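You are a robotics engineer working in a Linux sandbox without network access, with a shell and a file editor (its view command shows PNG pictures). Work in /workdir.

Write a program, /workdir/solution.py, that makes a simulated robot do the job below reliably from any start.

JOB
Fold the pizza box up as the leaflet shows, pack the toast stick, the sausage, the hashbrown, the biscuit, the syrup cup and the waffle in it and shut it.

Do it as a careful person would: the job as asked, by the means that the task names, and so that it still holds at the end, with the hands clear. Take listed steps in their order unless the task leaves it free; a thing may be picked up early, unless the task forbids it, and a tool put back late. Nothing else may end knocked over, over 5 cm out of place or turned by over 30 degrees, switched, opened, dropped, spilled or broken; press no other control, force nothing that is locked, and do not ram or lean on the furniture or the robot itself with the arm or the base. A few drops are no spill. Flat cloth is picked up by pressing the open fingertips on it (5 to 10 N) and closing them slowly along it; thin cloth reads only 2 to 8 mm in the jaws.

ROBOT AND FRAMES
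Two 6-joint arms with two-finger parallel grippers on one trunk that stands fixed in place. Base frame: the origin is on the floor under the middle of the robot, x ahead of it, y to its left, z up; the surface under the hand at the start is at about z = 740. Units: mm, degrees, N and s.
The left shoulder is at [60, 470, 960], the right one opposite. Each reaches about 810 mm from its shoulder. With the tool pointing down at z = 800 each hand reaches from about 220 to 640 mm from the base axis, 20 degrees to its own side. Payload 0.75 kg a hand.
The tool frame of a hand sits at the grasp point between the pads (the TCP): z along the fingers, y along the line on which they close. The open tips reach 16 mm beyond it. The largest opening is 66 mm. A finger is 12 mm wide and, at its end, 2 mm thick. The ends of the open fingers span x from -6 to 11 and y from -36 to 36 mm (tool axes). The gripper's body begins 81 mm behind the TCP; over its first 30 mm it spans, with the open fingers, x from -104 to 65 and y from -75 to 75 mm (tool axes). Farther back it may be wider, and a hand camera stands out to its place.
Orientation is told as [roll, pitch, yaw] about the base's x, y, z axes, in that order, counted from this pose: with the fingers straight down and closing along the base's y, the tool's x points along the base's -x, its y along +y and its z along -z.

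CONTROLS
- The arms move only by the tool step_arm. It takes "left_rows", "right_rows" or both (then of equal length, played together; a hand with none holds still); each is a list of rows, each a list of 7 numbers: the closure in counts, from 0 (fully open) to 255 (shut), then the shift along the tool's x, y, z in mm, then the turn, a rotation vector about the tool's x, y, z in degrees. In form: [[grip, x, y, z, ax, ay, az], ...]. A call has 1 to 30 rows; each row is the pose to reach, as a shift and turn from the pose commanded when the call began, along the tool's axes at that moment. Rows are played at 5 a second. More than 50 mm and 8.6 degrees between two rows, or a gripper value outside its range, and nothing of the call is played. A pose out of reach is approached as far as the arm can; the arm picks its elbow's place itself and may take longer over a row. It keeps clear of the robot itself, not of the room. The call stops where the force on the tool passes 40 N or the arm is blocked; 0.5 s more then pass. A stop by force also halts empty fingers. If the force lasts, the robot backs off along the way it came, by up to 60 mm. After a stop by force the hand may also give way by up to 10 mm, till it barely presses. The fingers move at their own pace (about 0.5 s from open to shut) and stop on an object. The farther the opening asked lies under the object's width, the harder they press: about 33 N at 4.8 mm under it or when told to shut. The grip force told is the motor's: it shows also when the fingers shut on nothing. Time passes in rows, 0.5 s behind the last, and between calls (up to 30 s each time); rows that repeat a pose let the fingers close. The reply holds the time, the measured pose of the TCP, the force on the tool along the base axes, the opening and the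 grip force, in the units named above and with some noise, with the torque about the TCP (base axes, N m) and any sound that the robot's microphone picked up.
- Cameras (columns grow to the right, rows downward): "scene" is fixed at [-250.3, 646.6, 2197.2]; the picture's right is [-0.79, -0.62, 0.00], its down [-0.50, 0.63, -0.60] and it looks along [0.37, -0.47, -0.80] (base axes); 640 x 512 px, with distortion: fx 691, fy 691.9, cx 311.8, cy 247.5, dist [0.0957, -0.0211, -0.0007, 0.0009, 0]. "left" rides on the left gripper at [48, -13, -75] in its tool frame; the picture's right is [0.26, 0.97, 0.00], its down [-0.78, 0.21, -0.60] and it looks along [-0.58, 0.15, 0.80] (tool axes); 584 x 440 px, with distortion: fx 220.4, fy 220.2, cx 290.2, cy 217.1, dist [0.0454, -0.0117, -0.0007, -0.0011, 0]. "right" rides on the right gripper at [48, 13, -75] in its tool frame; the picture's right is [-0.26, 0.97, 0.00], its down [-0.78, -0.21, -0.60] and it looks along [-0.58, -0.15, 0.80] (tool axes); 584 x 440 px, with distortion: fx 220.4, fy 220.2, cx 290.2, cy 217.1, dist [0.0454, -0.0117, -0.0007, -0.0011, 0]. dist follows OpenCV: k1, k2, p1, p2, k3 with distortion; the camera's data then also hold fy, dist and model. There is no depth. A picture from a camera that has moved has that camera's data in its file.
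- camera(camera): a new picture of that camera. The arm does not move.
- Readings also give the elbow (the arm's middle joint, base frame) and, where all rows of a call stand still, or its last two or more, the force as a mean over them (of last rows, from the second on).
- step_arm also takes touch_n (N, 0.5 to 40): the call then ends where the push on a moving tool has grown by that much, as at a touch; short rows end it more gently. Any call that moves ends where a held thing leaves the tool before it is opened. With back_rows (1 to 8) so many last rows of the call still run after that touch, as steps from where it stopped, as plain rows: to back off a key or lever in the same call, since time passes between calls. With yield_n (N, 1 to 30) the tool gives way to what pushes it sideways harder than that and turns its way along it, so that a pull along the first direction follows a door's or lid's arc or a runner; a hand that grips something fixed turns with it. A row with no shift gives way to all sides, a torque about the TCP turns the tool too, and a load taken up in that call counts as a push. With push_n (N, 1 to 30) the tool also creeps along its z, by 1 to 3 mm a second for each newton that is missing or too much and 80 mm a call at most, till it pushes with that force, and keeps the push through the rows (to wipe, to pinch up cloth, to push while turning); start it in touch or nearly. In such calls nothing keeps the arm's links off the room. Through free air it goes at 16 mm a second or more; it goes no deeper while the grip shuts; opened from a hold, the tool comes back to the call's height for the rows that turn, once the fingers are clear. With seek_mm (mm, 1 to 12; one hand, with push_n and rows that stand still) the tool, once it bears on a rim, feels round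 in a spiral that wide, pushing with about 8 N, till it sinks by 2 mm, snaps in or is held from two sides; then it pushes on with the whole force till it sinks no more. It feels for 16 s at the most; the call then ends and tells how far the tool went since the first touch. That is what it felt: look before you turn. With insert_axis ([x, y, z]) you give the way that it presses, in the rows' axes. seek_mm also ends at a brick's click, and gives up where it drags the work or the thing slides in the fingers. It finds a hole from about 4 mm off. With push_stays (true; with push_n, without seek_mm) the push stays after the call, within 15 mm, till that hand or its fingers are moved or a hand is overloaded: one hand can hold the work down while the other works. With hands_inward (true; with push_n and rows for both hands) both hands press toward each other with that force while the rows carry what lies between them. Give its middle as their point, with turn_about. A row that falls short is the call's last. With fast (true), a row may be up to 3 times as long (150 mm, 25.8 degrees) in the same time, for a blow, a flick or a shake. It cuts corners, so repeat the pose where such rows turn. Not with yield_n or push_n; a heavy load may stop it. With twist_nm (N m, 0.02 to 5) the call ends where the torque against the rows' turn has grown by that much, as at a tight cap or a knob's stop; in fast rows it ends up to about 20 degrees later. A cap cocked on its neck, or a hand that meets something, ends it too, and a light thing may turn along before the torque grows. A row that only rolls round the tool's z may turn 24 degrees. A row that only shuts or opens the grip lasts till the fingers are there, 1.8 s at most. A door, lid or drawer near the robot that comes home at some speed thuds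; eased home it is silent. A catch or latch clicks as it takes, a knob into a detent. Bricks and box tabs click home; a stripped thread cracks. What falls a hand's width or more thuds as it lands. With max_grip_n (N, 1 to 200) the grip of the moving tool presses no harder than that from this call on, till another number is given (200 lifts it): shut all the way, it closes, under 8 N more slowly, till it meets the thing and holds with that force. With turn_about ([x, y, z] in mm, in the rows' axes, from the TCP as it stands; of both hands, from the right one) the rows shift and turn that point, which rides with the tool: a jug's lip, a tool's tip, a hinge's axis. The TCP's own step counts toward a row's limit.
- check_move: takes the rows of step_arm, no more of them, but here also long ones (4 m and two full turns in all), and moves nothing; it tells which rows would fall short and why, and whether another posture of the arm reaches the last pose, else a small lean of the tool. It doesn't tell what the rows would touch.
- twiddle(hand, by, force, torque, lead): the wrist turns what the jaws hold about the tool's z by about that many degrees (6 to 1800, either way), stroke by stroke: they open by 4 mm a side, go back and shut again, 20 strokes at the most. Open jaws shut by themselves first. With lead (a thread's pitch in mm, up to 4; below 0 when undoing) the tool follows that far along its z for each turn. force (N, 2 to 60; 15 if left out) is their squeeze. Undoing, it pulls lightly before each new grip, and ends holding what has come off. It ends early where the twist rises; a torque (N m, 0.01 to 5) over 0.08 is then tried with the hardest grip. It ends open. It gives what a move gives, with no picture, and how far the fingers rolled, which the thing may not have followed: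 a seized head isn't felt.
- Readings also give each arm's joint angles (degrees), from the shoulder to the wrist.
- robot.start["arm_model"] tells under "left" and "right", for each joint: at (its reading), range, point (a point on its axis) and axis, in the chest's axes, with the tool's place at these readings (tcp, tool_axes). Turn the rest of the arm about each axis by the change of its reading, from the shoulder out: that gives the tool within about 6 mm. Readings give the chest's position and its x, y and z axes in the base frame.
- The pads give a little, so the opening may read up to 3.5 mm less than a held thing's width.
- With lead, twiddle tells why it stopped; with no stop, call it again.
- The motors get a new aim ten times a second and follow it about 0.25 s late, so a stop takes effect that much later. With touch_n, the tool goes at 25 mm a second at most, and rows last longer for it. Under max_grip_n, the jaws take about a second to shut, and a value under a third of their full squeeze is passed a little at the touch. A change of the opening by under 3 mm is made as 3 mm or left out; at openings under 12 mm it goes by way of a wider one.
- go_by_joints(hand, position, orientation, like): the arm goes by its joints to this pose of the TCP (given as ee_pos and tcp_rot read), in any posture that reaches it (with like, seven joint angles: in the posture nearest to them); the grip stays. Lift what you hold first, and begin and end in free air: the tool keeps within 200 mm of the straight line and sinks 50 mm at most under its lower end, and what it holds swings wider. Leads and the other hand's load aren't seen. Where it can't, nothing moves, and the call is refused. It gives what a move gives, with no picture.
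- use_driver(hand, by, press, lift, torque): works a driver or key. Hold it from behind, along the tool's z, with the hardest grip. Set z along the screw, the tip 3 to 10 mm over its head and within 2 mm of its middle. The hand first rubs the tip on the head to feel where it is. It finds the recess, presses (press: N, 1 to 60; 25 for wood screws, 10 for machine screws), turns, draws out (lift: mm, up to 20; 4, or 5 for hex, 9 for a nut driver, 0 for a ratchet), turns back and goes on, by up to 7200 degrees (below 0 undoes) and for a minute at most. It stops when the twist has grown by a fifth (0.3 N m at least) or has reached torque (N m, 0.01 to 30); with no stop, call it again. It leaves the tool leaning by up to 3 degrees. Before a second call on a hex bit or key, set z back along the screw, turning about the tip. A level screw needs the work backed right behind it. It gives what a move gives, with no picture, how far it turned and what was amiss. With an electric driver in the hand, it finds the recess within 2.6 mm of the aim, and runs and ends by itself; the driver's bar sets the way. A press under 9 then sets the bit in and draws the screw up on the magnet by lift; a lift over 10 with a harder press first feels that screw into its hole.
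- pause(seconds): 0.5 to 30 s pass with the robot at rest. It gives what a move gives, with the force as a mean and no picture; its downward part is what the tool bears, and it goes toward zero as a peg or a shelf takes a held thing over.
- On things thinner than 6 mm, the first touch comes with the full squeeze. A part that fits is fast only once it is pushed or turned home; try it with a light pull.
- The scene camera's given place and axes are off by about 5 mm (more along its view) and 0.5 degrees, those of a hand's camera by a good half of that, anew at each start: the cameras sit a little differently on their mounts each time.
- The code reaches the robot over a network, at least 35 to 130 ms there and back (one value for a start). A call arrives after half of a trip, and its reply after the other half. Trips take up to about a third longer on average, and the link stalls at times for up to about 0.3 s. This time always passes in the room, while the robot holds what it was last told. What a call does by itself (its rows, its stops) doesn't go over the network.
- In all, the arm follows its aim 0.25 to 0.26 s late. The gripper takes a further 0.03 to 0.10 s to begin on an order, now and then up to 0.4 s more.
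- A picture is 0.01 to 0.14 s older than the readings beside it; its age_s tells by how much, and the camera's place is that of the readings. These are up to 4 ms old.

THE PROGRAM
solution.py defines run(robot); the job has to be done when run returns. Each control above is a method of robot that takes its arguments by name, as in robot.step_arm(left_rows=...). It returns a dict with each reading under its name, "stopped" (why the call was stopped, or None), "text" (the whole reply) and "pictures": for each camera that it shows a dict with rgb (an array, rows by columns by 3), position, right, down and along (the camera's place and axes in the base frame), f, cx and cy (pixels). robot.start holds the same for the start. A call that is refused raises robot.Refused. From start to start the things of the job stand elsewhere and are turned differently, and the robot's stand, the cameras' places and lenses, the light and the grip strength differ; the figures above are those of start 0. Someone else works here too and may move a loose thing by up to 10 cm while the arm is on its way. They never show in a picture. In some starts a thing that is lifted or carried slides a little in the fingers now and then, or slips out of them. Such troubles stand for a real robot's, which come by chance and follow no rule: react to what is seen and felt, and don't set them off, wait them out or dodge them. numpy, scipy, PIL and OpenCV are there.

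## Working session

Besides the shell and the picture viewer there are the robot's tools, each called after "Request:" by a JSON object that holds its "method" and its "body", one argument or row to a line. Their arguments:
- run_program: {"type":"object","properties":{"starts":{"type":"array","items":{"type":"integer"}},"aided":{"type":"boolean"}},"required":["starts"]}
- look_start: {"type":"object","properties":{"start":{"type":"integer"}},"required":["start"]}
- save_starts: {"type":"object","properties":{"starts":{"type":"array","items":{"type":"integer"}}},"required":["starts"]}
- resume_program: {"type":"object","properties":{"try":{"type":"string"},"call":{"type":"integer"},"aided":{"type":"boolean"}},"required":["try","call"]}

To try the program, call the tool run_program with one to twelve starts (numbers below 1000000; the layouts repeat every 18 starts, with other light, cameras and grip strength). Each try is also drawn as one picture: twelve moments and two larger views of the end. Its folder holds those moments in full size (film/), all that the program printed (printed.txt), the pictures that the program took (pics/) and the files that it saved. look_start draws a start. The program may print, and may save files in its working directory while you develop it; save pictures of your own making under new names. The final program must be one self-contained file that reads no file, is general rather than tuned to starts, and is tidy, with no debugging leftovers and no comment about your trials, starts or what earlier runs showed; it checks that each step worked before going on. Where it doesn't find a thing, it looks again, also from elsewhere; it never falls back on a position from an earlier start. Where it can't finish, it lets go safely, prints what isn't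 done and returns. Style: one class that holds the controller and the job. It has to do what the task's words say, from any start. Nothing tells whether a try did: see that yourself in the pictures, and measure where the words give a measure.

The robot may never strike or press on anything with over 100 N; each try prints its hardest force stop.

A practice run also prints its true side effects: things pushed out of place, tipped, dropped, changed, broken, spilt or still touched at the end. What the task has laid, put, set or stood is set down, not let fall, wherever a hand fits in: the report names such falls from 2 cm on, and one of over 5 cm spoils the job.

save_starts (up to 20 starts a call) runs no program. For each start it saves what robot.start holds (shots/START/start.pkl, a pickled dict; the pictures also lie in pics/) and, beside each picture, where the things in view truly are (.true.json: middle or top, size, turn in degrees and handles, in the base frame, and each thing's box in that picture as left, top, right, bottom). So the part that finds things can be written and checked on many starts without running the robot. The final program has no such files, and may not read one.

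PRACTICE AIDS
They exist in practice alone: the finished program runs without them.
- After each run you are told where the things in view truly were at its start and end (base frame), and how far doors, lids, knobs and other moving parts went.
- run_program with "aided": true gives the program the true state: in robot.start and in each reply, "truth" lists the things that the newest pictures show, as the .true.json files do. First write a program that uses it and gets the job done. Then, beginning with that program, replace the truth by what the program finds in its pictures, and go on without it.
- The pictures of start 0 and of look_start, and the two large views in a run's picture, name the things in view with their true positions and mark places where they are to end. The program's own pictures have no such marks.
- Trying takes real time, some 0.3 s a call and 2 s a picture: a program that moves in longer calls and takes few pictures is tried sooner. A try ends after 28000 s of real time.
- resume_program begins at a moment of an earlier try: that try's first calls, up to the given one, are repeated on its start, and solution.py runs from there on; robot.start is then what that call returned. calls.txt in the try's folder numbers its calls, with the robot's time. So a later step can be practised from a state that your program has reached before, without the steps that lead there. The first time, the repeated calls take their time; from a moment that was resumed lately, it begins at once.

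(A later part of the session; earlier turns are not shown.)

Request:
{"method": "run_program", "body": {
  "starts": [325,326,327,328,332,333,335,336,337,339,340,341],
  "aided": true
}}

```text
start 325: the program ran to its end; ended at 2635 s after 1177 calls; force stops 0; side effects: none; picture: runs/084_start325/film.png
truly, at the start (base frame, mm): pizza box middle [410.0, -128.0, 741.0], turned 153.0 degrees; toast stick middle [383.0, 187.0, 762.0], turned 5.0 degrees; pizza box inside top [410.0, -129.0, 743.0], turned 153.0 degrees; sausage middle [370.0, 247.0, 762.0], turned 0.0 degrees; hashbrown middle [331.0, 325.0, 760.0], turned 91.0 degrees; biscuit middle [421.0, 329.0, 764.0], turned 3.0 degrees; syrup cup middle [326.0, 420.0, 763.0], turned 3.0 degrees; waffle middle [416.0, 416.0, 760.0], turned 6.0 degrees; pizza box right front ear middle [360.0, 42.0, 741.0], turned to -0.0 degrees (shut 90.0, open 0.0); pizza box right side middle [301.0, -71.0, 741.0], turned to 0.0 degrees (shut 90.0, open 0.0); pizza box front wall middle [469.0, -14.0, 741.0], turned to -0.0 degrees (shut 90.0, open 0.0); pizza box wall top middle [483.0, 13.0, 741.0], turned to -0.0 degrees (shut 90.0, open 0.0); pizza box inner wall middle [496.0, 39.0, 741.0], turned to 0.0 degrees (shut 90.0, open 0.0); pizza box right back ear middle [243.0, -185.0, 741.0], turned to 0.0 degrees (shut 90.0, open 0.0); pizza box back wall middle [351.0, -242.0, 741.0], turned to -0.0 degrees (shut 90.0, open 0.0); serving board middle [377.0, 302.0, 746.0], turned 3.0 degrees
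truly, at the end (base frame, mm): pizza box middle [383.0, -12.0, 741.0], turned -172.0 degrees; toast stick middle [336.0, -51.0, 753.0], turned 97.0 degrees; pizza box inside top [383.0, -13.0, 743.0], turned -172.0 degrees; sausage middle [378.0, -67.0, 753.0], turned -83.0 degrees; hashbrown middle [434.0, -58.0, 751.0], turned 98.0 degrees; biscuit middle [330.0, 30.0, 755.0], turned -64.0 degrees; syrup cup middle [378.0, 4.0, 754.0], turned -139.0 degrees; waffle middle [427.0, 37.0, 751.0], turned -82.0 degrees
truly, parts that move: pizza box right front ear turns from 90 (shut) to 0 (open) degrees: -0 at the start, -27.3 to 145.7 on the way, 89.6 at the end; pizza box right side turns from 90 (shut) to 0 (open) degrees: 0 at the start, 0 to 147.5 on the way, 89.4 at the end; pizza box front wall turns from 90 (shut) to 0 (open) degrees: -0 at the start, -0.2 to 90.6 on the way, 89.6 at the end; pizza box wall top turns from 90 (shut) to 0 (open) degrees: -0 at the start, -0.1 to 80.2 on the way, 78.8 at the end; pizza box inner wall turns from 90 (shut) to 0 (open) degrees: 0 at the start, 0 to 129.8 on the way, 100.3 at the end; pizza box right back ear turns from 90 (shut) to 0 (open) degrees: 0 at the start, -27.7 to 158.5 on the way, 90.8 at the end; pizza box back wall turns from 90 (shut) to 0 (open) degrees: -0 at the start, -0.3 to 90.6 on the way, 89.9 at the end; pizza box left lid wing turns from 90 (shut) to 0 (open) degrees: 0 at the start, 0 to 163.2 on the way, 97.6 at the end
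The box is folded, packed and shut.

start 326: the program ran to its end; ended at 2227 s after 990 calls; force stops 2, the hardest at 40 N; side effects: none; picture: runs/084_start326/film.png
truly, at the start (base frame, mm): pizza box middle [432.0, -237.0, 741.0], turned 166.0 degrees; toast stick middle [558.0, 60.0, 762.0], turned 71.0 degrees; pizza box inside top [432.0, -238.0, 743.0], turned 166.0 degrees; sausage middle [499.0, 72.0, 762.0], turned 66.0 degrees; hashbrown middle [412.0, 68.0, 760.0], turned 157.0 degrees; biscuit middle [444.0, 152.0, 764.0], turned 69.0 degrees; syrup cup middle [323.0, 102.0, 763.0], turned 69.0 degrees; waffle middle [362.0, 183.0, 760.0], turned 72.0 degrees; pizza box right front ear middle [343.0, -83.0, 741.0], turned to -0.0 degrees (shut 90.0, open 0.0); pizza box right side middle [313.0, -207.0, 741.0], turned to 0.0 degrees (shut 90.0, open 0.0); pizza box front wall middle [463.0, -112.0, 741.0], turned to -0.0 degrees (shut 90.0, open 0.0); pizza box wall top middle [470.0, -83.0, 741.0], turned to -0.0 degrees (shut 90.0, open 0.0); pizza box inner wall middle [477.0, -54.0, 741.0], turned to 0.0 degrees (shut 90.0, open 0.0); serving board middle [451.0, 101.0, 746.0], turned 69.0 degrees; pizza box right back ear middle [282.0, -331.0, 741.0], turned to 0.0 degrees (shut 90.0, open 0.0); pizza box back wall middle [402.0, -361.0, 741.0], turned to -0.0 degrees (shut 90.0, open 0.0)
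truly, at the end (base frame, mm): pizza box middle [338.0, -121.0, 741.0], turned -154.0 degrees; toast stick middle [310.0, -181.0, 753.0], turned 116.0 degrees; pizza box inside top [338.0, -123.0, 743.0], turned -154.0 degrees; sausage middle [351.0, -172.0, 753.0], turned 116.0 degrees; hashbrown middle [400.0, -147.0, 751.0], turned 116.0 degrees; biscuit middle [269.0, -100.0, 755.0], turned 50.0 degrees; syrup cup middle [323.0, -107.0, 754.0], turned 112.0 degrees; waffle middle [363.0, -59.0, 751.0], turned 117.0 degrees
truly, parts that move: pizza box right front ear turns from 90 (shut) to 0 (open) degrees: -0 at the start, -27.9 to 144 on the way, 89.6 at the end; pizza box right side turns from 90 (shut) to 0 (open) degrees: 0 at the start, 0 to 148.1 on the way, 89.3 at the end; pizza box front wall turns from 90 (shut) to 0 (open) degrees: -0 at the start, -0.2 to 90.5 on the way, 89.6 at the end; pizza box wall top turns from 90 (shut) to 0 (open) degrees: -0 at the start, -0.1 to 80.6 on the way, 79.2 at the end; pizza box inner wall turns from 90 (shut) to 0 (open) degrees: 0 at the start, 0 to 122.9 on the way, 99.9 at the end; pizza box right back ear turns from 90 (shut) to 0 (open) degrees: 0 at the start, -28.4 to 159 on the way, 94.4 at the end; pizza box back wall turns from 90 (shut) to 0 (open) degrees: -0 at the start, -0.3 to 90.6 on the way, 88.2 at the end; pizza box lid flap turns from 90 (shut) to 0 (open) degrees: 0 at the start, 0 to 138 on the way, 88.3 at the end
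The box is folded, packed and shut.

start 327: the program ran to its end; ended at 1451 s after 694 calls; force stops 6, the hardest at 44 N; side effects: none; picture: runs/084_start327/film.png
truly, at the start (base frame, mm): pizza box middle [350.0, -251.0, 741.0], turned -167.0 degrees; toast stick middle [305.0, 97.0, 762.0], turned -37.0 degrees; pizza box inside top [351.0, -253.0, 743.0], turned -167.0 degrees; sausage middle [335.0, 150.0, 762.0], turned -42.0 degrees; hashbrown middle [358.0, 235.0, 760.0], turned 49.0 degrees; biscuit middle [428.0, 178.0, 764.0], turned -39.0 degrees; syrup cup middle [417.0, 309.0, 763.0], turned -39.0 degrees; waffle middle [482.0, 246.0, 760.0], turned -36.0 degrees; pizza box wall top middle [315.0, -97.0, 741.0], turned to -0.0 degrees (shut 90.0, open 0.0); pizza box front wall middle [321.0, -126.0, 741.0], turned to -0.0 degrees (shut 90.0, open 0.0); pizza box inner wall middle [308.0, -68.0, 741.0], turned to -0.0 degrees (shut 90.0, open 0.0); pizza box left front ear middle [441.0, -99.0, 741.0], turned to -0.0 degrees (shut 90.0, open 0.0); pizza box right front ear middle [202.0, -155.0, 741.0], turned to -0.0 degrees (shut 90.0, open 0.0); pizza box left side middle [470.0, -223.0, 741.0], turned to 0.0 degrees (shut 90.0, open 0.0); pizza box right side middle [230.0, -279.0, 741.0], turned to 0.0 degrees (shut 90.0, open 0.0); serving board middle [377.0, 187.0, 746.0], turned -39.0 degrees
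truly, at the end (base frame, mm): pizza box middle [393.0, -147.0, 741.0], turned 175.0 degrees; toast stick middle [305.0, 97.0, 762.0], turned -37.0 degrees; pizza box inside top [393.0, -149.0, 743.0], turned 175.0 degrees; sausage middle [335.0, 150.0, 762.0], turned -42.0 degrees; hashbrown middle [358.0, 235.0, 760.0], turned 49.0 degrees; biscuit middle [428.0, 178.0, 764.0], turned -39.0 degrees; syrup cup middle [417.0, 309.0, 763.0], turned -39.0 degrees; waffle middle [482.0, 246.0, 760.0], turned -36.0 degrees; pizza box inner wall middle [404.0, -27.0, 813.0], turned to 67.0 degrees (shut 90.0, open 0.0); pizza box wall top middle [405.0, -14.0, 788.0], turned to 1.5 degrees (shut 90.0, open 0.0); pizza box front wall middle [404.0, -31.0, 763.0], turned to 55.5 degrees (shut 90.0, open 0.0); pizza box right back ear middle [309.0, -243.0, 774.0], turned to 79.6 degrees (shut 90.0, open 0.0); pizza box left back ear middle [462.0, -258.0, 776.0], turned to 78.3 degrees (shut 90.0, open 0.0); pizza box left front ear middle [480.0, -52.0, 776.0], turned to 81.7 degrees (shut 90.0, open 0.0); pizza box right front ear middle [328.0, -40.0, 774.0], turned to 85.7 degrees (shut 90.0, open 0.0); serving board middle [377.0, 187.0, 746.0], turned -39.0 degrees
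truly, parts that move: pizza box wall top turns from 90 (shut) to 0 (open) degrees: -0 at the start, -3.8 to 12.4 on the way, 1.5 at the end; pizza box front wall turns from 90 (shut) to 0 (open) degrees: -0 at the start, -1.7 to 96.4 on the way, 55.5 at the end; pizza box inner wall turns from 90 (shut) to 0 (open) degrees: -0 at the start, -0 to 131.4 on the way, 67 at the end; pizza box left front ear turns from 90 (shut) to 0 (open) degrees: -0 at the start, -4 to 139.2 on the way, 81.7 at the end; pizza box right front ear turns from 90 (shut) to 0 (open) degrees: -0 at the start, -27.8 to 144 on the way, 85.7 at the end; pizza box left side turns from 90 (shut) to 0 (open) degrees: 0 at the start, 0 to 136.7 on the way, 70.4 at the end; pizza box right side turns from 90 (shut) to 0 (open) degrees: 0 at the start, 0 to 147.8 on the way, 76.6 at the end; pizza box lid flap turns from 90 (shut) to 0 (open) degrees: 0 at the start, 0 to 0 on the way, 0 at the end
Stopped because the arm stopped short: stopped in row 7 (right hand): the force on the tool passed its limit at 41 N (the readings are from after the stop); the commanded pose is now the measured one. Not done: folding the front wall, folding the wings and the flap, raising the back wall and the lid, packing the foods, shutting the lid.

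start 328: the program ran to its end; ended at 2288 s after 994 calls; force stops 0; side effects: none; picture: runs/084_start328/film.png
truly, at the start (base frame, mm): pizza box middle [517.0, -284.0, 741.0], turned 162.0 degrees; toast stick middle [510.0, 280.0, 762.0], turned 172.0 degrees; pizza box inside top [516.0, -286.0, 743.0], turned 162.0 degrees; sausage middle [510.0, 219.0, 762.0], turned 167.0 degrees; hashbrown middle [531.0, 134.0, 760.0], turned -102.0 degrees; biscuit middle [442.0, 149.0, 764.0], turned 170.0 degrees; syrup cup middle [515.0, 40.0, 763.0], turned 170.0 degrees; waffle middle [428.0, 63.0, 760.0], turned 173.0 degrees; pizza box right side middle [400.0, -246.0, 741.0], turned to -0.0 degrees (shut 90.0, open 0.0); pizza box right front ear middle [440.0, -125.0, 742.0], turned to -0.0 degrees (shut 90.0, open 0.0); serving board middle [491.0, 166.0, 746.0], turned 170.0 degrees; pizza box right back ear middle [360.0, -367.0, 741.0], turned to 0.0 degrees (shut 90.0, open 0.0); pizza box front wall middle [557.0, -162.0, 741.0], turned to -0.0 degrees (shut 90.0, open 0.0); pizza box wall top middle [566.0, -134.0, 741.0], turned to 0.0 degrees (shut 90.0, open 0.0); pizza box inner wall middle [575.0, -106.0, 741.0], turned to 0.0 degrees (shut 90.0, open 0.0); pizza box back wall middle [477.0, -406.0, 742.0], turned to 0.0 degrees (shut 90.0, open 0.0)
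truly, at the end (base frame, mm): pizza box middle [367.0, -107.0, 741.0], turned -176.0 degrees; toast stick middle [319.0, -154.0, 753.0], turned 94.0 degrees; pizza box inside top [367.0, -109.0, 743.0], turned -176.0 degrees; sausage middle [358.0, -158.0, 753.0], turned 95.0 degrees; hashbrown middle [413.0, -154.0, 751.0], turned 95.0 degrees; biscuit middle [304.0, -63.0, 755.0], turned 129.0 degrees; syrup cup middle [363.0, -87.0, 754.0], turned 131.0 degrees; waffle middle [416.0, -63.0, 751.0], turned 95.0 degrees
truly, parts that move: pizza box right side turns from 90 (shut) to 0 (open) degrees: -0 at the start, -0 to 144.1 on the way, 89.6 at the end; pizza box right front ear turns from 90 (shut) to 0 (open) degrees: -0 at the start, -18.1 to 143.3 on the way, 89.6 at the end; pizza box right back ear turns from 90 (shut) to 0 (open) degrees: 0 at the start, -18.4 to 159.8 on the way, 91.2 at the end; pizza box front wall turns from 90 (shut) to 0 (open) degrees: -0 at the start, -0.2 to 90.6 on the way, 89.6 at the end; pizza box wall top turns from 90 (shut) to 0 (open) degrees: 0 at the start, -0.6 to 80.2 on the way, 77.7 at the end; pizza box inner wall turns from 90 (shut) to 0 (open) degrees: 0 at the start, -0.2 to 135.4 on the way, 101.3 at the end; pizza box back wall turns from 90 (shut) to 0 (open) degrees: 0 at the start, -1 to 90.6 on the way, 87.9 at the end; pizza box lid flap turns from 90 (shut) to 0 (open) degrees: 0 at the start, 0 to 134.6 on the way, 85.8 at the end
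The box is folded, packed and shut.

start 332: the program ran to its end; ended at 2045 s after 909 calls; force stops 0; side effects: none; picture: runs/084_start332/film.png
truly, at the start (base frame, mm): pizza box middle [347.0, -325.0, 741.0], turned -166.0 degrees; toast stick middle [320.0, -27.0, 762.0], turned -24.0 degrees; pizza box inside top [347.0, -327.0, 743.0], turned -166.0 degrees; sausage middle [338.0, 32.0, 762.0], turned -29.0 degrees; hashbrown middle [342.0, 119.0, 760.0], turned 62.0 degrees; biscuit middle [423.0, 79.0, 764.0], turned -26.0 degrees; syrup cup middle [384.0, 204.0, 763.0], turned -26.0 degrees; waffle middle [461.0, 157.0, 760.0], turned -23.0 degrees; pizza box front wall middle [316.0, -201.0, 741.0], turned to -0.0 degrees (shut 90.0, open 0.0); pizza box wall top middle [309.0, -172.0, 741.0], turned to -0.0 degrees (shut 90.0, open 0.0); pizza box left front ear middle [436.0, -172.0, 741.0], turned to -0.0 degrees (shut 90.0, open 0.0); pizza box inner wall middle [302.0, -143.0, 741.0], turned to 0.0 degrees (shut 90.0, open 0.0); pizza box left side middle [467.0, -295.0, 741.0], turned to 0.0 degrees (shut 90.0, open 0.0); pizza box right front ear middle [197.0, -231.0, 741.0], turned to -0.0 degrees (shut 90.0, open 0.0); serving board middle [371.0, 77.0, 746.0], turned -26.0 degrees; pizza box right side middle [227.0, -355.0, 741.0], turned to 0.0 degrees (shut 90.0, open 0.0)
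truly, at the end (base frame, mm): pizza box middle [376.0, -204.0, 741.0], turned -174.0 degrees; toast stick middle [330.0, -252.0, 753.0], turned -85.0 degrees; pizza box inside top [376.0, -206.0, 743.0], turned -174.0 degrees; sausage middle [370.0, -255.0, 753.0], turned -84.0 degrees; hashbrown middle [424.0, -249.0, 751.0], turned -83.0 degrees; biscuit middle [317.0, -152.0, 755.0], turned 39.0 degrees; syrup cup middle [367.0, -180.0, 754.0], turned -81.0 degrees; waffle middle [423.0, -156.0, 751.0], turned 6.0 degrees
truly, parts that move: pizza box front wall turns from 90 (shut) to 0 (open) degrees: -0 at the start, -0.2 to 90.5 on the way, 89.6 at the end; pizza box wall top turns from 90 (shut) to 0 (open) degrees: -0 at the start, -0.8 to 80.4 on the way, 78.4 at the end; pizza box left front ear turns from 90 (shut) to 0 (open) degrees: -0 at the start, -9.9 to 141.5 on the way, 89.6 at the end; pizza box inner wall turns from 90 (shut) to 0 (open) degrees: 0 at the start, 0 to 122.9 on the way, 100.7 at the end; pizza box left side turns from 90 (shut) to 0 (open) degrees: 0 at the start, 0 to 140.8 on the way, 89.7 at the end; pizza box right front ear turns from 90 (shut) to 0 (open) degrees: -0 at the start, -29 to 141.4 on the way, 89.6 at the end; pizza box right side turns from 90 (shut) to 0 (open) degrees: 0 at the start, 0 to 148.4 on the way, 89.6 at the end; pizza box lid flap turns from 90 (shut) to 0 (open) degrees: 0 at the start, 0 to 123.4 on the way, 86 at the end
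The box is folded, packed and shut.

start 333: the program ran to its end; ended at 2412 s after 1048 calls; force stops 2, the hardest at 40 N; side effects: none; picture: runs/084_start333/film.png
truly, at the start (base frame, mm): pizza box middle [427.0, -320.0, 741.0], turned 157.0 degrees; toast stick middle [315.0, 9.0, 762.0], turned -4.0 degrees; pizza box inside top [427.0, -322.0, 743.0], turned 157.0 degrees; sausage middle [311.0, 70.0, 762.0], turned -9.0 degrees; hashbrown middle [285.0, 153.0, 760.0], turned 82.0 degrees; biscuit middle [374.0, 144.0, 764.0], turned -6.0 degrees; syrup cup middle [295.0, 248.0, 763.0], turned -6.0 degrees; waffle middle [384.0, 230.0, 760.0], turned -3.0 degrees; pizza box right front ear middle [365.0, -154.0, 741.0], turned to -0.0 degrees (shut 90.0, open 0.0); pizza box right side middle [314.0, -271.0, 741.0], turned to 0.0 degrees (shut 90.0, open 0.0); pizza box front wall middle [478.0, -202.0, 741.0], turned to -0.0 degrees (shut 90.0, open 0.0); pizza box wall top middle [490.0, -175.0, 741.0], turned to -0.0 degrees (shut 90.0, open 0.0); pizza box inner wall middle [502.0, -148.0, 741.0], turned to 0.0 degrees (shut 90.0, open 0.0); pizza box right back ear middle [264.0, -388.0, 741.0], turned to 0.0 degrees (shut 90.0, open 0.0); serving board middle [327.0, 123.0, 746.0], turned -6.0 degrees; pizza box left front ear middle [591.0, -252.0, 741.0], turned to -0.0 degrees (shut 90.0, open 0.0)
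truly, at the end (base frame, mm): pizza box middle [360.0, -147.0, 741.0], turned -170.0 degrees; toast stick middle [316.0, -195.0, 753.0], turned -81.0 degrees; pizza box inside top [360.0, -149.0, 743.0], turned -170.0 degrees; sausage middle [357.0, -193.0, 753.0], turned -80.0 degrees; hashbrown middle [410.0, -184.0, 751.0], turned -79.0 degrees; biscuit middle [296.0, -102.0, 755.0], turned 78.0 degrees; syrup cup middle [349.0, -121.0, 754.0], turned -41.0 degrees; waffle middle [403.0, -96.0, 751.0], turned 100.0 degrees
truly, parts that move: pizza box right front ear turns from 90 (shut) to 0 (open) degrees: -0 at the start, -29.2 to 142 on the way, 89.6 at the end; pizza box right side turns from 90 (shut) to 0 (open) degrees: 0 at the start, 0 to 148.4 on the way, 89.3 at the end; pizza box front wall turns from 90 (shut) to 0 (open) degrees: -0 at the start, -0.8 to 91.3 on the way, 89.6 at the end; pizza box wall top turns from 90 (shut) to 0 (open) degrees: -0 at the start, -0.1 to 80.4 on the way, 78.3 at the end; pizza box inner wall turns from 90 (shut) to 0 (open) degrees: 0 at the start, 0 to 132.2 on the way, 100.8 at the end; pizza box right back ear turns from 90 (shut) to 0 (open) degrees: 0 at the start, -29.7 to 161.6 on the way, 96.4 at the end; pizza box left front ear turns from 90 (shut) to 0 (open) degrees: -0 at the start, -19.4 to 141.3 on the way, 89.6 at the end; pizza box left lid wing turns from 90 (shut) to 0 (open) degrees: 0 at the start, 0 to 162.9 on the way, 92.9 at the end
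The box is folded, packed and shut.

start 335: the program ran to its end; ended at 2404 s after 1060 calls; force stops 1, the hardest at 40 N; side effects: none; picture: runs/084_start335/film.png
truly, at the start (base frame, mm): pizza box middle [486.0, -276.0, 741.0], turned 166.0 degrees; toast stick middle [469.0, 256.0, 762.0], turned -176.0 degrees; pizza box inside top [486.0, -278.0, 743.0], turned 166.0 degrees; sausage middle [481.0, 196.0, 762.0], turned 179.0 degrees; hashbrown middle [518.0, 117.0, 760.0], turned -90.0 degrees; biscuit middle [428.0, 114.0, 764.0], turned -178.0 degrees; syrup cup middle [521.0, 22.0, 763.0], turned -178.0 degrees; waffle middle [431.0, 27.0, 760.0], turned -175.0 degrees; pizza box right front ear middle [397.0, -123.0, 741.0], turned to -0.0 degrees (shut 90.0, open 0.0); pizza box right side middle [366.0, -247.0, 741.0], turned to 0.0 degrees (shut 90.0, open 0.0); serving board middle [472.0, 141.0, 746.0], turned -178.0 degrees; pizza box front wall middle [517.0, -152.0, 741.0], turned to -0.0 degrees (shut 90.0, open 0.0); pizza box wall top middle [524.0, -123.0, 741.0], turned to -0.0 degrees (shut 90.0, open 0.0); pizza box inner wall middle [531.0, -95.0, 741.0], turned to 0.0 degrees (shut 90.0, open 0.0); pizza box right back ear middle [336.0, -370.0, 741.0], turned to 0.0 degrees (shut 90.0, open 0.0); pizza box back wall middle [455.0, -401.0, 741.0], turned to -0.0 degrees (shut 90.0, open 0.0)
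truly, at the end (base frame, mm): pizza box middle [397.0, -122.0, 741.0], turned -179.0 degrees; toast stick middle [344.0, -165.0, 753.0], turned 92.0 degrees; pizza box inside top [397.0, -124.0, 743.0], turned -179.0 degrees; sausage middle [385.0, -172.0, 753.0], turned 91.0 degrees; hashbrown middle [442.0, -174.0, 751.0], turned 90.0 degrees; biscuit middle [342.0, -67.0, 755.0], turned -88.0 degrees; syrup cup middle [391.0, -102.0, 754.0], turned -132.0 degrees; waffle middle [450.0, -79.0, 751.0], turned 91.0 degrees
truly, parts that move: pizza box right front ear turns from 90 (shut) to 0 (open) degrees: -0 at the start, -27.9 to 143.1 on the way, 89.6 at the end; pizza box right side turns from 90 (shut) to 0 (open) degrees: 0 at the start, 0 to 148 on the way, 89.4 at the end; pizza box front wall turns from 90 (shut) to 0 (open) degrees: -0 at the start, -0.2 to 90.6 on the way, 89.6 at the end; pizza box wall top turns from 90 (shut) to 0 (open) degrees: -0 at the start, -0.3 to 80.8 on the way, 78.2 at the end; pizza box inner wall turns from 90 (shut) to 0 (open) degrees: 0 at the start, 0 to 140.2 on the way, 100.9 at the end; pizza box right back ear turns from 90 (shut) to 0 (open) degrees: 0 at the start, -27.9 to 161.2 on the way, 89.5 at the end; pizza box back wall turns from 90 (shut) to 0 (open) degrees: -0 at the start, -0.6 to 90.6 on the way, 88.3 at the end; pizza box lid flap turns from 90 (shut) to 0 (open) degrees: 0 at the start, 0 to 137.2 on the way, 87 at the end
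The box is folded, packed and shut.

start 336: the program ran to its end; ended at 2397 s after 1103 calls; force stops 0; side effects: none; picture: runs/084_start336/film.png
truly, at the start (base frame, mm): pizza box middle [543.0, -251.0, 741.0], turned -175.0 degrees; toast stick middle [453.0, 91.0, 762.0], turned -35.0 degrees; pizza box inside top [543.0, -253.0, 743.0], turned -175.0 degrees; sausage middle [481.0, 145.0, 762.0], turned -40.0 degrees; hashbrown middle [501.0, 230.0, 760.0], turned 51.0 degrees; biscuit middle [573.0, 176.0, 764.0], turned -37.0 degrees; syrup cup middle [558.0, 306.0, 763.0], turned -37.0 degrees; waffle middle [625.0, 246.0, 760.0], turned -34.0 degrees; serving board middle [522.0, 183.0, 746.0], turned -37.0 degrees; pizza box right front ear middle [410.0, -134.0, 741.0], turned to -0.0 degrees (shut 90.0, open 0.0); pizza box inner wall middle [528.0, -64.0, 741.0], turned to -0.0 degrees (shut 90.0, open 0.0); pizza box right side middle [420.0, -261.0, 741.0], turned to 0.0 degrees (shut 90.0, open 0.0); pizza box wall top middle [531.0, -94.0, 741.0], turned to -0.0 degrees (shut 90.0, open 0.0); pizza box front wall middle [533.0, -123.0, 741.0], turned to -0.0 degrees (shut 90.0, open 0.0)
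truly, at the end (base frame, mm): pizza box middle [391.0, -83.0, 741.0], turned -173.0 degrees; toast stick middle [346.0, -129.0, 753.0], turned -82.0 degrees; pizza box inside top [391.0, -85.0, 743.0], turned -173.0 degrees; sausage middle [388.0, -132.0, 753.0], turned -83.0 degrees; hashbrown middle [443.0, -129.0, 751.0], turned -83.0 degrees; biscuit middle [335.0, -40.0, 755.0], turned -120.0 degrees; syrup cup middle [379.0, -61.0, 754.0], turned -17.0 degrees; waffle middle [436.0, -33.0, 751.0], turned -83.0 degrees
truly, parts that move: pizza box right front ear turns from 90 (shut) to 0 (open) degrees: -0 at the start, -13.1 to 141.5 on the way, 89.6 at the end; pizza box inner wall turns from 90 (shut) to 0 (open) degrees: -0 at the start, -0 to 139.3 on the way, 101.4 at the end; pizza box right side turns from 90 (shut) to 0 (open) degrees: 0 at the start, 0 to 142.2 on the way, 89.7 at the end; pizza box wall top turns from 90 (shut) to 0 (open) degrees: -0 at the start, -0.6 to 80.7 on the way, 77.6 at the end; pizza box front wall turns from 90 (shut) to 0 (open) degrees: -0 at the start, -0.2 to 90.6 on the way, 89.6 at the end; pizza box lid flap turns from 90 (shut) to 0 (open) degrees: 0 at the start, 0 to 125.6 on the way, 85.9 at the end; pizza box right lid wing turns from 90 (shut) to 0 (open) degrees: 0 at the start, 0 to 163.7 on the way, 90.9 at the end; pizza box lid turns from 90 (shut) to 0 (open) degrees: 0 at the start, -0.2 to 94 on the way, 94 at the end
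The box is folded, packed and shut.

start 337: the program ran to its end; ended at 2740 s after 1157 calls; force stops 1, the hardest at 40 N; side effects: none; picture: runs/084_start337/film.png
truly, at the start (base frame, mm): pizza box middle [503.0, -320.0, 741.0], turned 155.0 degrees; toast stick middle [546.0, 15.0, 762.0], turned 19.0 degrees; pizza box inside top [503.0, -321.0, 743.0], turned 155.0 degrees; sausage middle [519.0, 69.0, 762.0], turned 14.0 degrees; hashbrown middle [461.0, 135.0, 760.0], turned 105.0 degrees; biscuit middle [547.0, 162.0, 764.0], turned 17.0 degrees; syrup cup middle [433.0, 226.0, 763.0], turned 17.0 degrees; waffle middle [521.0, 245.0, 760.0], turned 20.0 degrees; pizza box right front ear middle [446.0, -152.0, 741.0], turned to -0.0 degrees (shut 90.0, open 0.0); pizza box right side middle [392.0, -268.0, 741.0], turned to 0.0 degrees (shut 90.0, open 0.0); serving board middle [512.0, 125.0, 746.0], turned 17.0 degrees; pizza box right back ear middle [338.0, -383.0, 741.0], turned to 0.0 degrees (shut 90.0, open 0.0); pizza box front wall middle [558.0, -204.0, 741.0], turned to -0.0 degrees (shut 90.0, open 0.0); pizza box wall top middle [570.0, -177.0, 741.0], turned to -0.0 degrees (shut 90.0, open 0.0); pizza box inner wall middle [583.0, -150.0, 741.0], turned to 0.0 degrees (shut 90.0, open 0.0); pizza box back wall middle [449.0, -436.0, 741.0], turned to -0.0 degrees (shut 90.0, open 0.0)
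truly, at the end (base frame, mm): 
truly, parts that move: pizza box right front ear turns from 90 (shut) to 0 (open) degrees: -0 at the start, -28.4 to 144.2 on the way, 89.6 at the end; pizza box right side turns from 90 (shut) to 0 (open) degrees: 0 at the start, 0 to 148.3 on the way, 89.7 at the end; pizza box right back ear turns from 90 (shut) to 0 (open) degrees: 0 at the start, -28.9 to 163 on the way, 94.2 at the end; pizza box front wall turns from 90 (shut) to 0 (open) degrees: -0 at the start, -0.2 to 90.5 on the way, 89.6 at the end; pizza box wall top turns from 90 (shut) to 0 (open) degrees: -0 at the start, -0.1 to 81.8 on the way, 78.5 at the end; pizza box inner wall turns from 90 (shut) to 0 (open) degrees: 0 at the start, 0 to 136.8 on the way, 100.5 at the end; pizza box back wall turns from 90 (shut) to 0 (open) degrees: -0 at the start, -0.5 to 90.6 on the way, 88.2 at the end; pizza box lid flap turns from 90 (shut) to 0 (open) degrees: 0 at the start, 0 to 135.3 on the way, 86.2 at the end
The box is folded, packed and shut.

start 339: the program ran to its end; ended at 1954 s after 840 calls; force stops 1, the hardest at 40 N; side effects: none; picture: runs/084_start339/film.png
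truly, at the start (base frame, mm): pizza box middle [427.0, -373.0, 741.0], turned 152.0 degrees; toast stick middle [511.0, -33.0, 762.0], turned 67.0 degrees; pizza box inside top [426.0, -375.0, 743.0], turned 152.0 degrees; sausage middle [452.0, -17.0, 762.0], turned 62.0 degrees; hashbrown middle [365.0, -16.0, 760.0], turned 153.0 degrees; biscuit middle [402.0, 66.0, 764.0], turned 65.0 degrees; syrup cup middle [278.0, 24.0, 763.0], turned 65.0 degrees; waffle middle [323.0, 102.0, 760.0], turned 68.0 degrees; pizza box right front ear middle [378.0, -203.0, 741.0], turned to -0.0 degrees (shut 90.0, open 0.0); pizza box right side middle [318.0, -316.0, 741.0], turned to 0.0 degrees (shut 90.0, open 0.0); pizza box front wall middle [487.0, -260.0, 741.0], turned to -0.0 degrees (shut 90.0, open 0.0); serving board middle [406.0, 15.0, 746.0], turned 65.0 degrees; pizza box wall top middle [501.0, -234.0, 741.0], turned to -0.0 degrees (shut 90.0, open 0.0); pizza box inner wall middle [515.0, -208.0, 741.0], turned to 0.0 degrees (shut 90.0, open 0.0); pizza box right back ear middle [259.0, -428.0, 741.0], turned to 0.0 degrees (shut 90.0, open 0.0); pizza box left front ear middle [596.0, -319.0, 741.0], turned to -0.0 degrees (shut 90.0, open 0.0)
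truly, at the end (base frame, mm): pizza box middle [327.0, -218.0, 741.0], turned -161.0 degrees; toast stick middle [294.0, -278.0, 753.0], turned 108.0 degrees; pizza box inside top [327.0, -219.0, 743.0], turned -161.0 degrees; sausage middle [334.0, -271.0, 753.0], turned 109.0 degrees; hashbrown middle [387.0, -253.0, 751.0], turned 108.0 degrees; biscuit middle [261.0, -182.0, 755.0], turned 143.0 degrees; syrup cup middle [317.0, -197.0, 754.0], turned 54.0 degrees; waffle middle [364.0, -163.0, 751.0], turned 19.0 degrees
truly, parts that move: pizza box right front ear turns from 90 (shut) to 0 (open) degrees: -0 at the start, -32.1 to 145.6 on the way, 89.6 at the end; pizza box right side turns from 90 (shut) to 0 (open) degrees: 0 at the start, 0 to 149.2 on the way, 89.5 at the end; pizza box front wall turns from 90 (shut) to 0 (open) degrees: -0 at the start, -1.2 to 90.5 on the way, 89.6 at the end; pizza box wall top turns from 90 (shut) to 0 (open) degrees: -0 at the start, -0.1 to 81.3 on the way, 79.3 at the end; pizza box inner wall turns from 90 (shut) to 0 (open) degrees: 0 at the start, -0.2 to 133.1 on the way, 99.8 at the end; pizza box right back ear turns from 90 (shut) to 0 (open) degrees: 0 at the start, -32.6 to 159.9 on the way, 89.6 at the end; pizza box left front ear turns from 90 (shut) to 0 (open) degrees: -0 at the start, -16.8 to 144.4 on the way, 89.6 at the end; pizza box left lid wing turns from 90 (shut) to 0 (open) degrees: 0 at the start, 0 to 163.3 on the way, 91.5 at the end
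The box is folded, packed and shut.

start 340: the program ran to its end; ended at 2139 s after 950 calls; force stops 2, the hardest at 40 N; side effects: none; picture: runs/084_start340/film.png
truly, at the start (base frame, mm): pizza box middle [391.0, -163.0, 741.0], turned 146.0 degrees; toast stick middle [452.0, 113.0, 762.0], turned 26.0 degrees; pizza box inside top [390.0, -164.0, 743.0], turned 146.0 degrees; sausage middle [419.0, 164.0, 762.0], turned 21.0 degrees; hashbrown middle [355.0, 223.0, 760.0], turned 112.0 degrees; biscuit middle [437.0, 259.0, 764.0], turned 24.0 degrees; syrup cup middle [317.0, 310.0, 763.0], turned 24.0 degrees; waffle middle [402.0, 339.0, 760.0], turned 27.0 degrees; pizza box right side middle [289.0, -94.0, 741.0], turned to 0.0 degrees (shut 90.0, open 0.0); pizza box right front ear middle [361.0, 12.0, 741.0], turned to -0.0 degrees (shut 90.0, open 0.0); pizza box front wall middle [463.0, -57.0, 741.0], turned to -0.0 degrees (shut 90.0, open 0.0); pizza box wall top middle [480.0, -32.0, 741.0], turned to -0.0 degrees (shut 90.0, open 0.0); pizza box inner wall middle [496.0, -7.0, 741.0], turned to 0.0 degrees (shut 90.0, open 0.0); pizza box right back ear middle [218.0, -200.0, 741.0], turned to 0.0 degrees (shut 90.0, open 0.0); serving board middle [406.0, 218.0, 746.0], turned 24.0 degrees; pizza box back wall middle [319.0, -269.0, 741.0], turned to -0.0 degrees (shut 90.0, open 0.0)
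truly, at the end (base frame, mm): pizza box middle [385.0, -61.0, 741.0], turned -174.0 degrees; toast stick middle [337.0, -106.0, 753.0], turned -85.0 degrees; pizza box inside top [386.0, -62.0, 743.0], turned -174.0 degrees; sausage middle [380.0, -110.0, 753.0], turned -85.0 degrees; hashbrown middle [435.0, -106.0, 751.0], turned -84.0 degrees; biscuit middle [334.0, -17.0, 755.0], turned -31.0 degrees; syrup cup middle [376.0, -39.0, 754.0], turned 31.0 degrees; waffle middle [432.0, -12.0, 751.0], turned 5.0 degrees
truly, parts that move: pizza box right side turns from 90 (shut) to 0 (open) degrees: 0 at the start, 0 to 146 on the way, 89.6 at the end; pizza box right front ear turns from 90 (shut) to 0 (open) degrees: -0 at the start, -23.1 to 143.7 on the way, 89.6 at the end; pizza box front wall turns from 90 (shut) to 0 (open) degrees: -0 at the start, -0.2 to 90.5 on the way, 89.6 at the end; pizza box wall top turns from 90 (shut) to 0 (open) degrees: -0 at the start, -0.8 to 81 on the way, 77.4 at the end; pizza box inner wall turns from 90 (shut) to 0 (open) degrees: 0 at the start, 0 to 123.1 on the way, 101.6 at the end; pizza box right back ear turns from 90 (shut) to 0 (open) degrees: 0 at the start, -23.5 to 161.7 on the way, 89.5 at the end; pizza box back wall turns from 90 (shut) to 0 (open) degrees: -0 at the start, -1.1 to 90.6 on the way, 87.8 at the end; pizza box left lid wing turns from 90 (shut) to 0 (open) degrees: 0 at the start, 0 to 163.1 on the way, 97.2 at the end
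The box is folded, packed and shut.

start 341: the program ran to its end; ended at 2195 s after 992 calls; force stops 0; side effects: none; picture: runs/084_start341/film.png
truly, at the start (base frame, mm): pizza box middle [490.0, -241.0, 741.0], turned 168.0 degrees; toast stick middle [400.0, 214.0, 762.0], turned -76.0 degrees; pizza box inside top [490.0, -243.0, 743.0], turned 168.0 degrees; sausage middle [457.0, 237.0, 762.0], turned -81.0 degrees; hashbrown middle [528.0, 287.0, 760.0], turned 10.0 degrees; biscuit middle [547.0, 199.0, 764.0], turned -78.0 degrees; syrup cup middle [621.0, 307.0, 763.0], turned -78.0 degrees; waffle middle [632.0, 217.0, 760.0], turned -75.0 degrees; serving board middle [513.0, 238.0, 746.0], turned -78.0 degrees; pizza box right front ear middle [396.0, -91.0, 741.0], turned to -0.0 degrees (shut 90.0, open 0.0); pizza box right side middle [370.0, -216.0, 741.0], turned to 0.0 degrees (shut 90.0, open 0.0); pizza box front wall middle [517.0, -115.0, 741.0], turned to -0.0 degrees (shut 90.0, open 0.0); pizza box wall top middle [523.0, -86.0, 741.0], turned to -0.0 degrees (shut 90.0, open 0.0); pizza box inner wall middle [529.0, -57.0, 741.0], turned to 0.0 degrees (shut 90.0, open 0.0); pizza box right back ear middle [344.0, -341.0, 741.0], turned to 0.0 degrees (shut 90.0, open 0.0)
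truly, at the end (base frame, mm): pizza box middle [387.0, -32.0, 741.0], turned -173.0 degrees; toast stick middle [338.0, -80.0, 753.0], turned 97.0 degrees; pizza box inside top [388.0, -34.0, 743.0], turned -173.0 degrees; sausage middle [383.0, -80.0, 753.0], turned -84.0 degrees; hashbrown middle [439.0, -80.0, 751.0], turned -84.0 degrees; biscuit middle [328.0, 11.0, 755.0], turned -135.0 degrees; syrup cup middle [377.0, -6.0, 754.0], turned -101.0 degrees; waffle middle [435.0, 14.0, 751.0], turned -83.0 degrees
truly, parts that move: pizza box right front ear turns from 90 (shut) to 0 (open) degrees: -0 at the start, -27.8 to 148.2 on the way, 89.6 at the end; pizza box right side turns from 90 (shut) to 0 (open) degrees: 0 at the start, 0 to 147.8 on the way, 89.4 at the end; pizza box front wall turns from 90 (shut) to 0 (open) degrees: -0 at the start, -0.8 to 90.6 on the way, 89.6 at the end; pizza box wall top turns from 90 (shut) to 0 (open) degrees: -0 at the start, -0.1 to 81.1 on the way, 78.9 at the end; pizza box inner wall turns from 90 (shut) to 0 (open) degrees: 0 at the start, -0.1 to 124.1 on the way, 100.2 at the end; pizza box right back ear turns from 90 (shut) to 0 (open) degrees: 0 at the start, -27.8 to 158.6 on the way, 89.5 at the end; pizza box lid flap turns from 90 (shut) to 0 (open) degrees: 0 at the start, 0 to 119.1 on the way, 87.4 at the end; pizza box lid turns from 90 (shut) to 0 (open) degrees: 0 at the start, -0.3 to 92.7 on the way, 92.7 at the end
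The box is folded, packed and shut.
```

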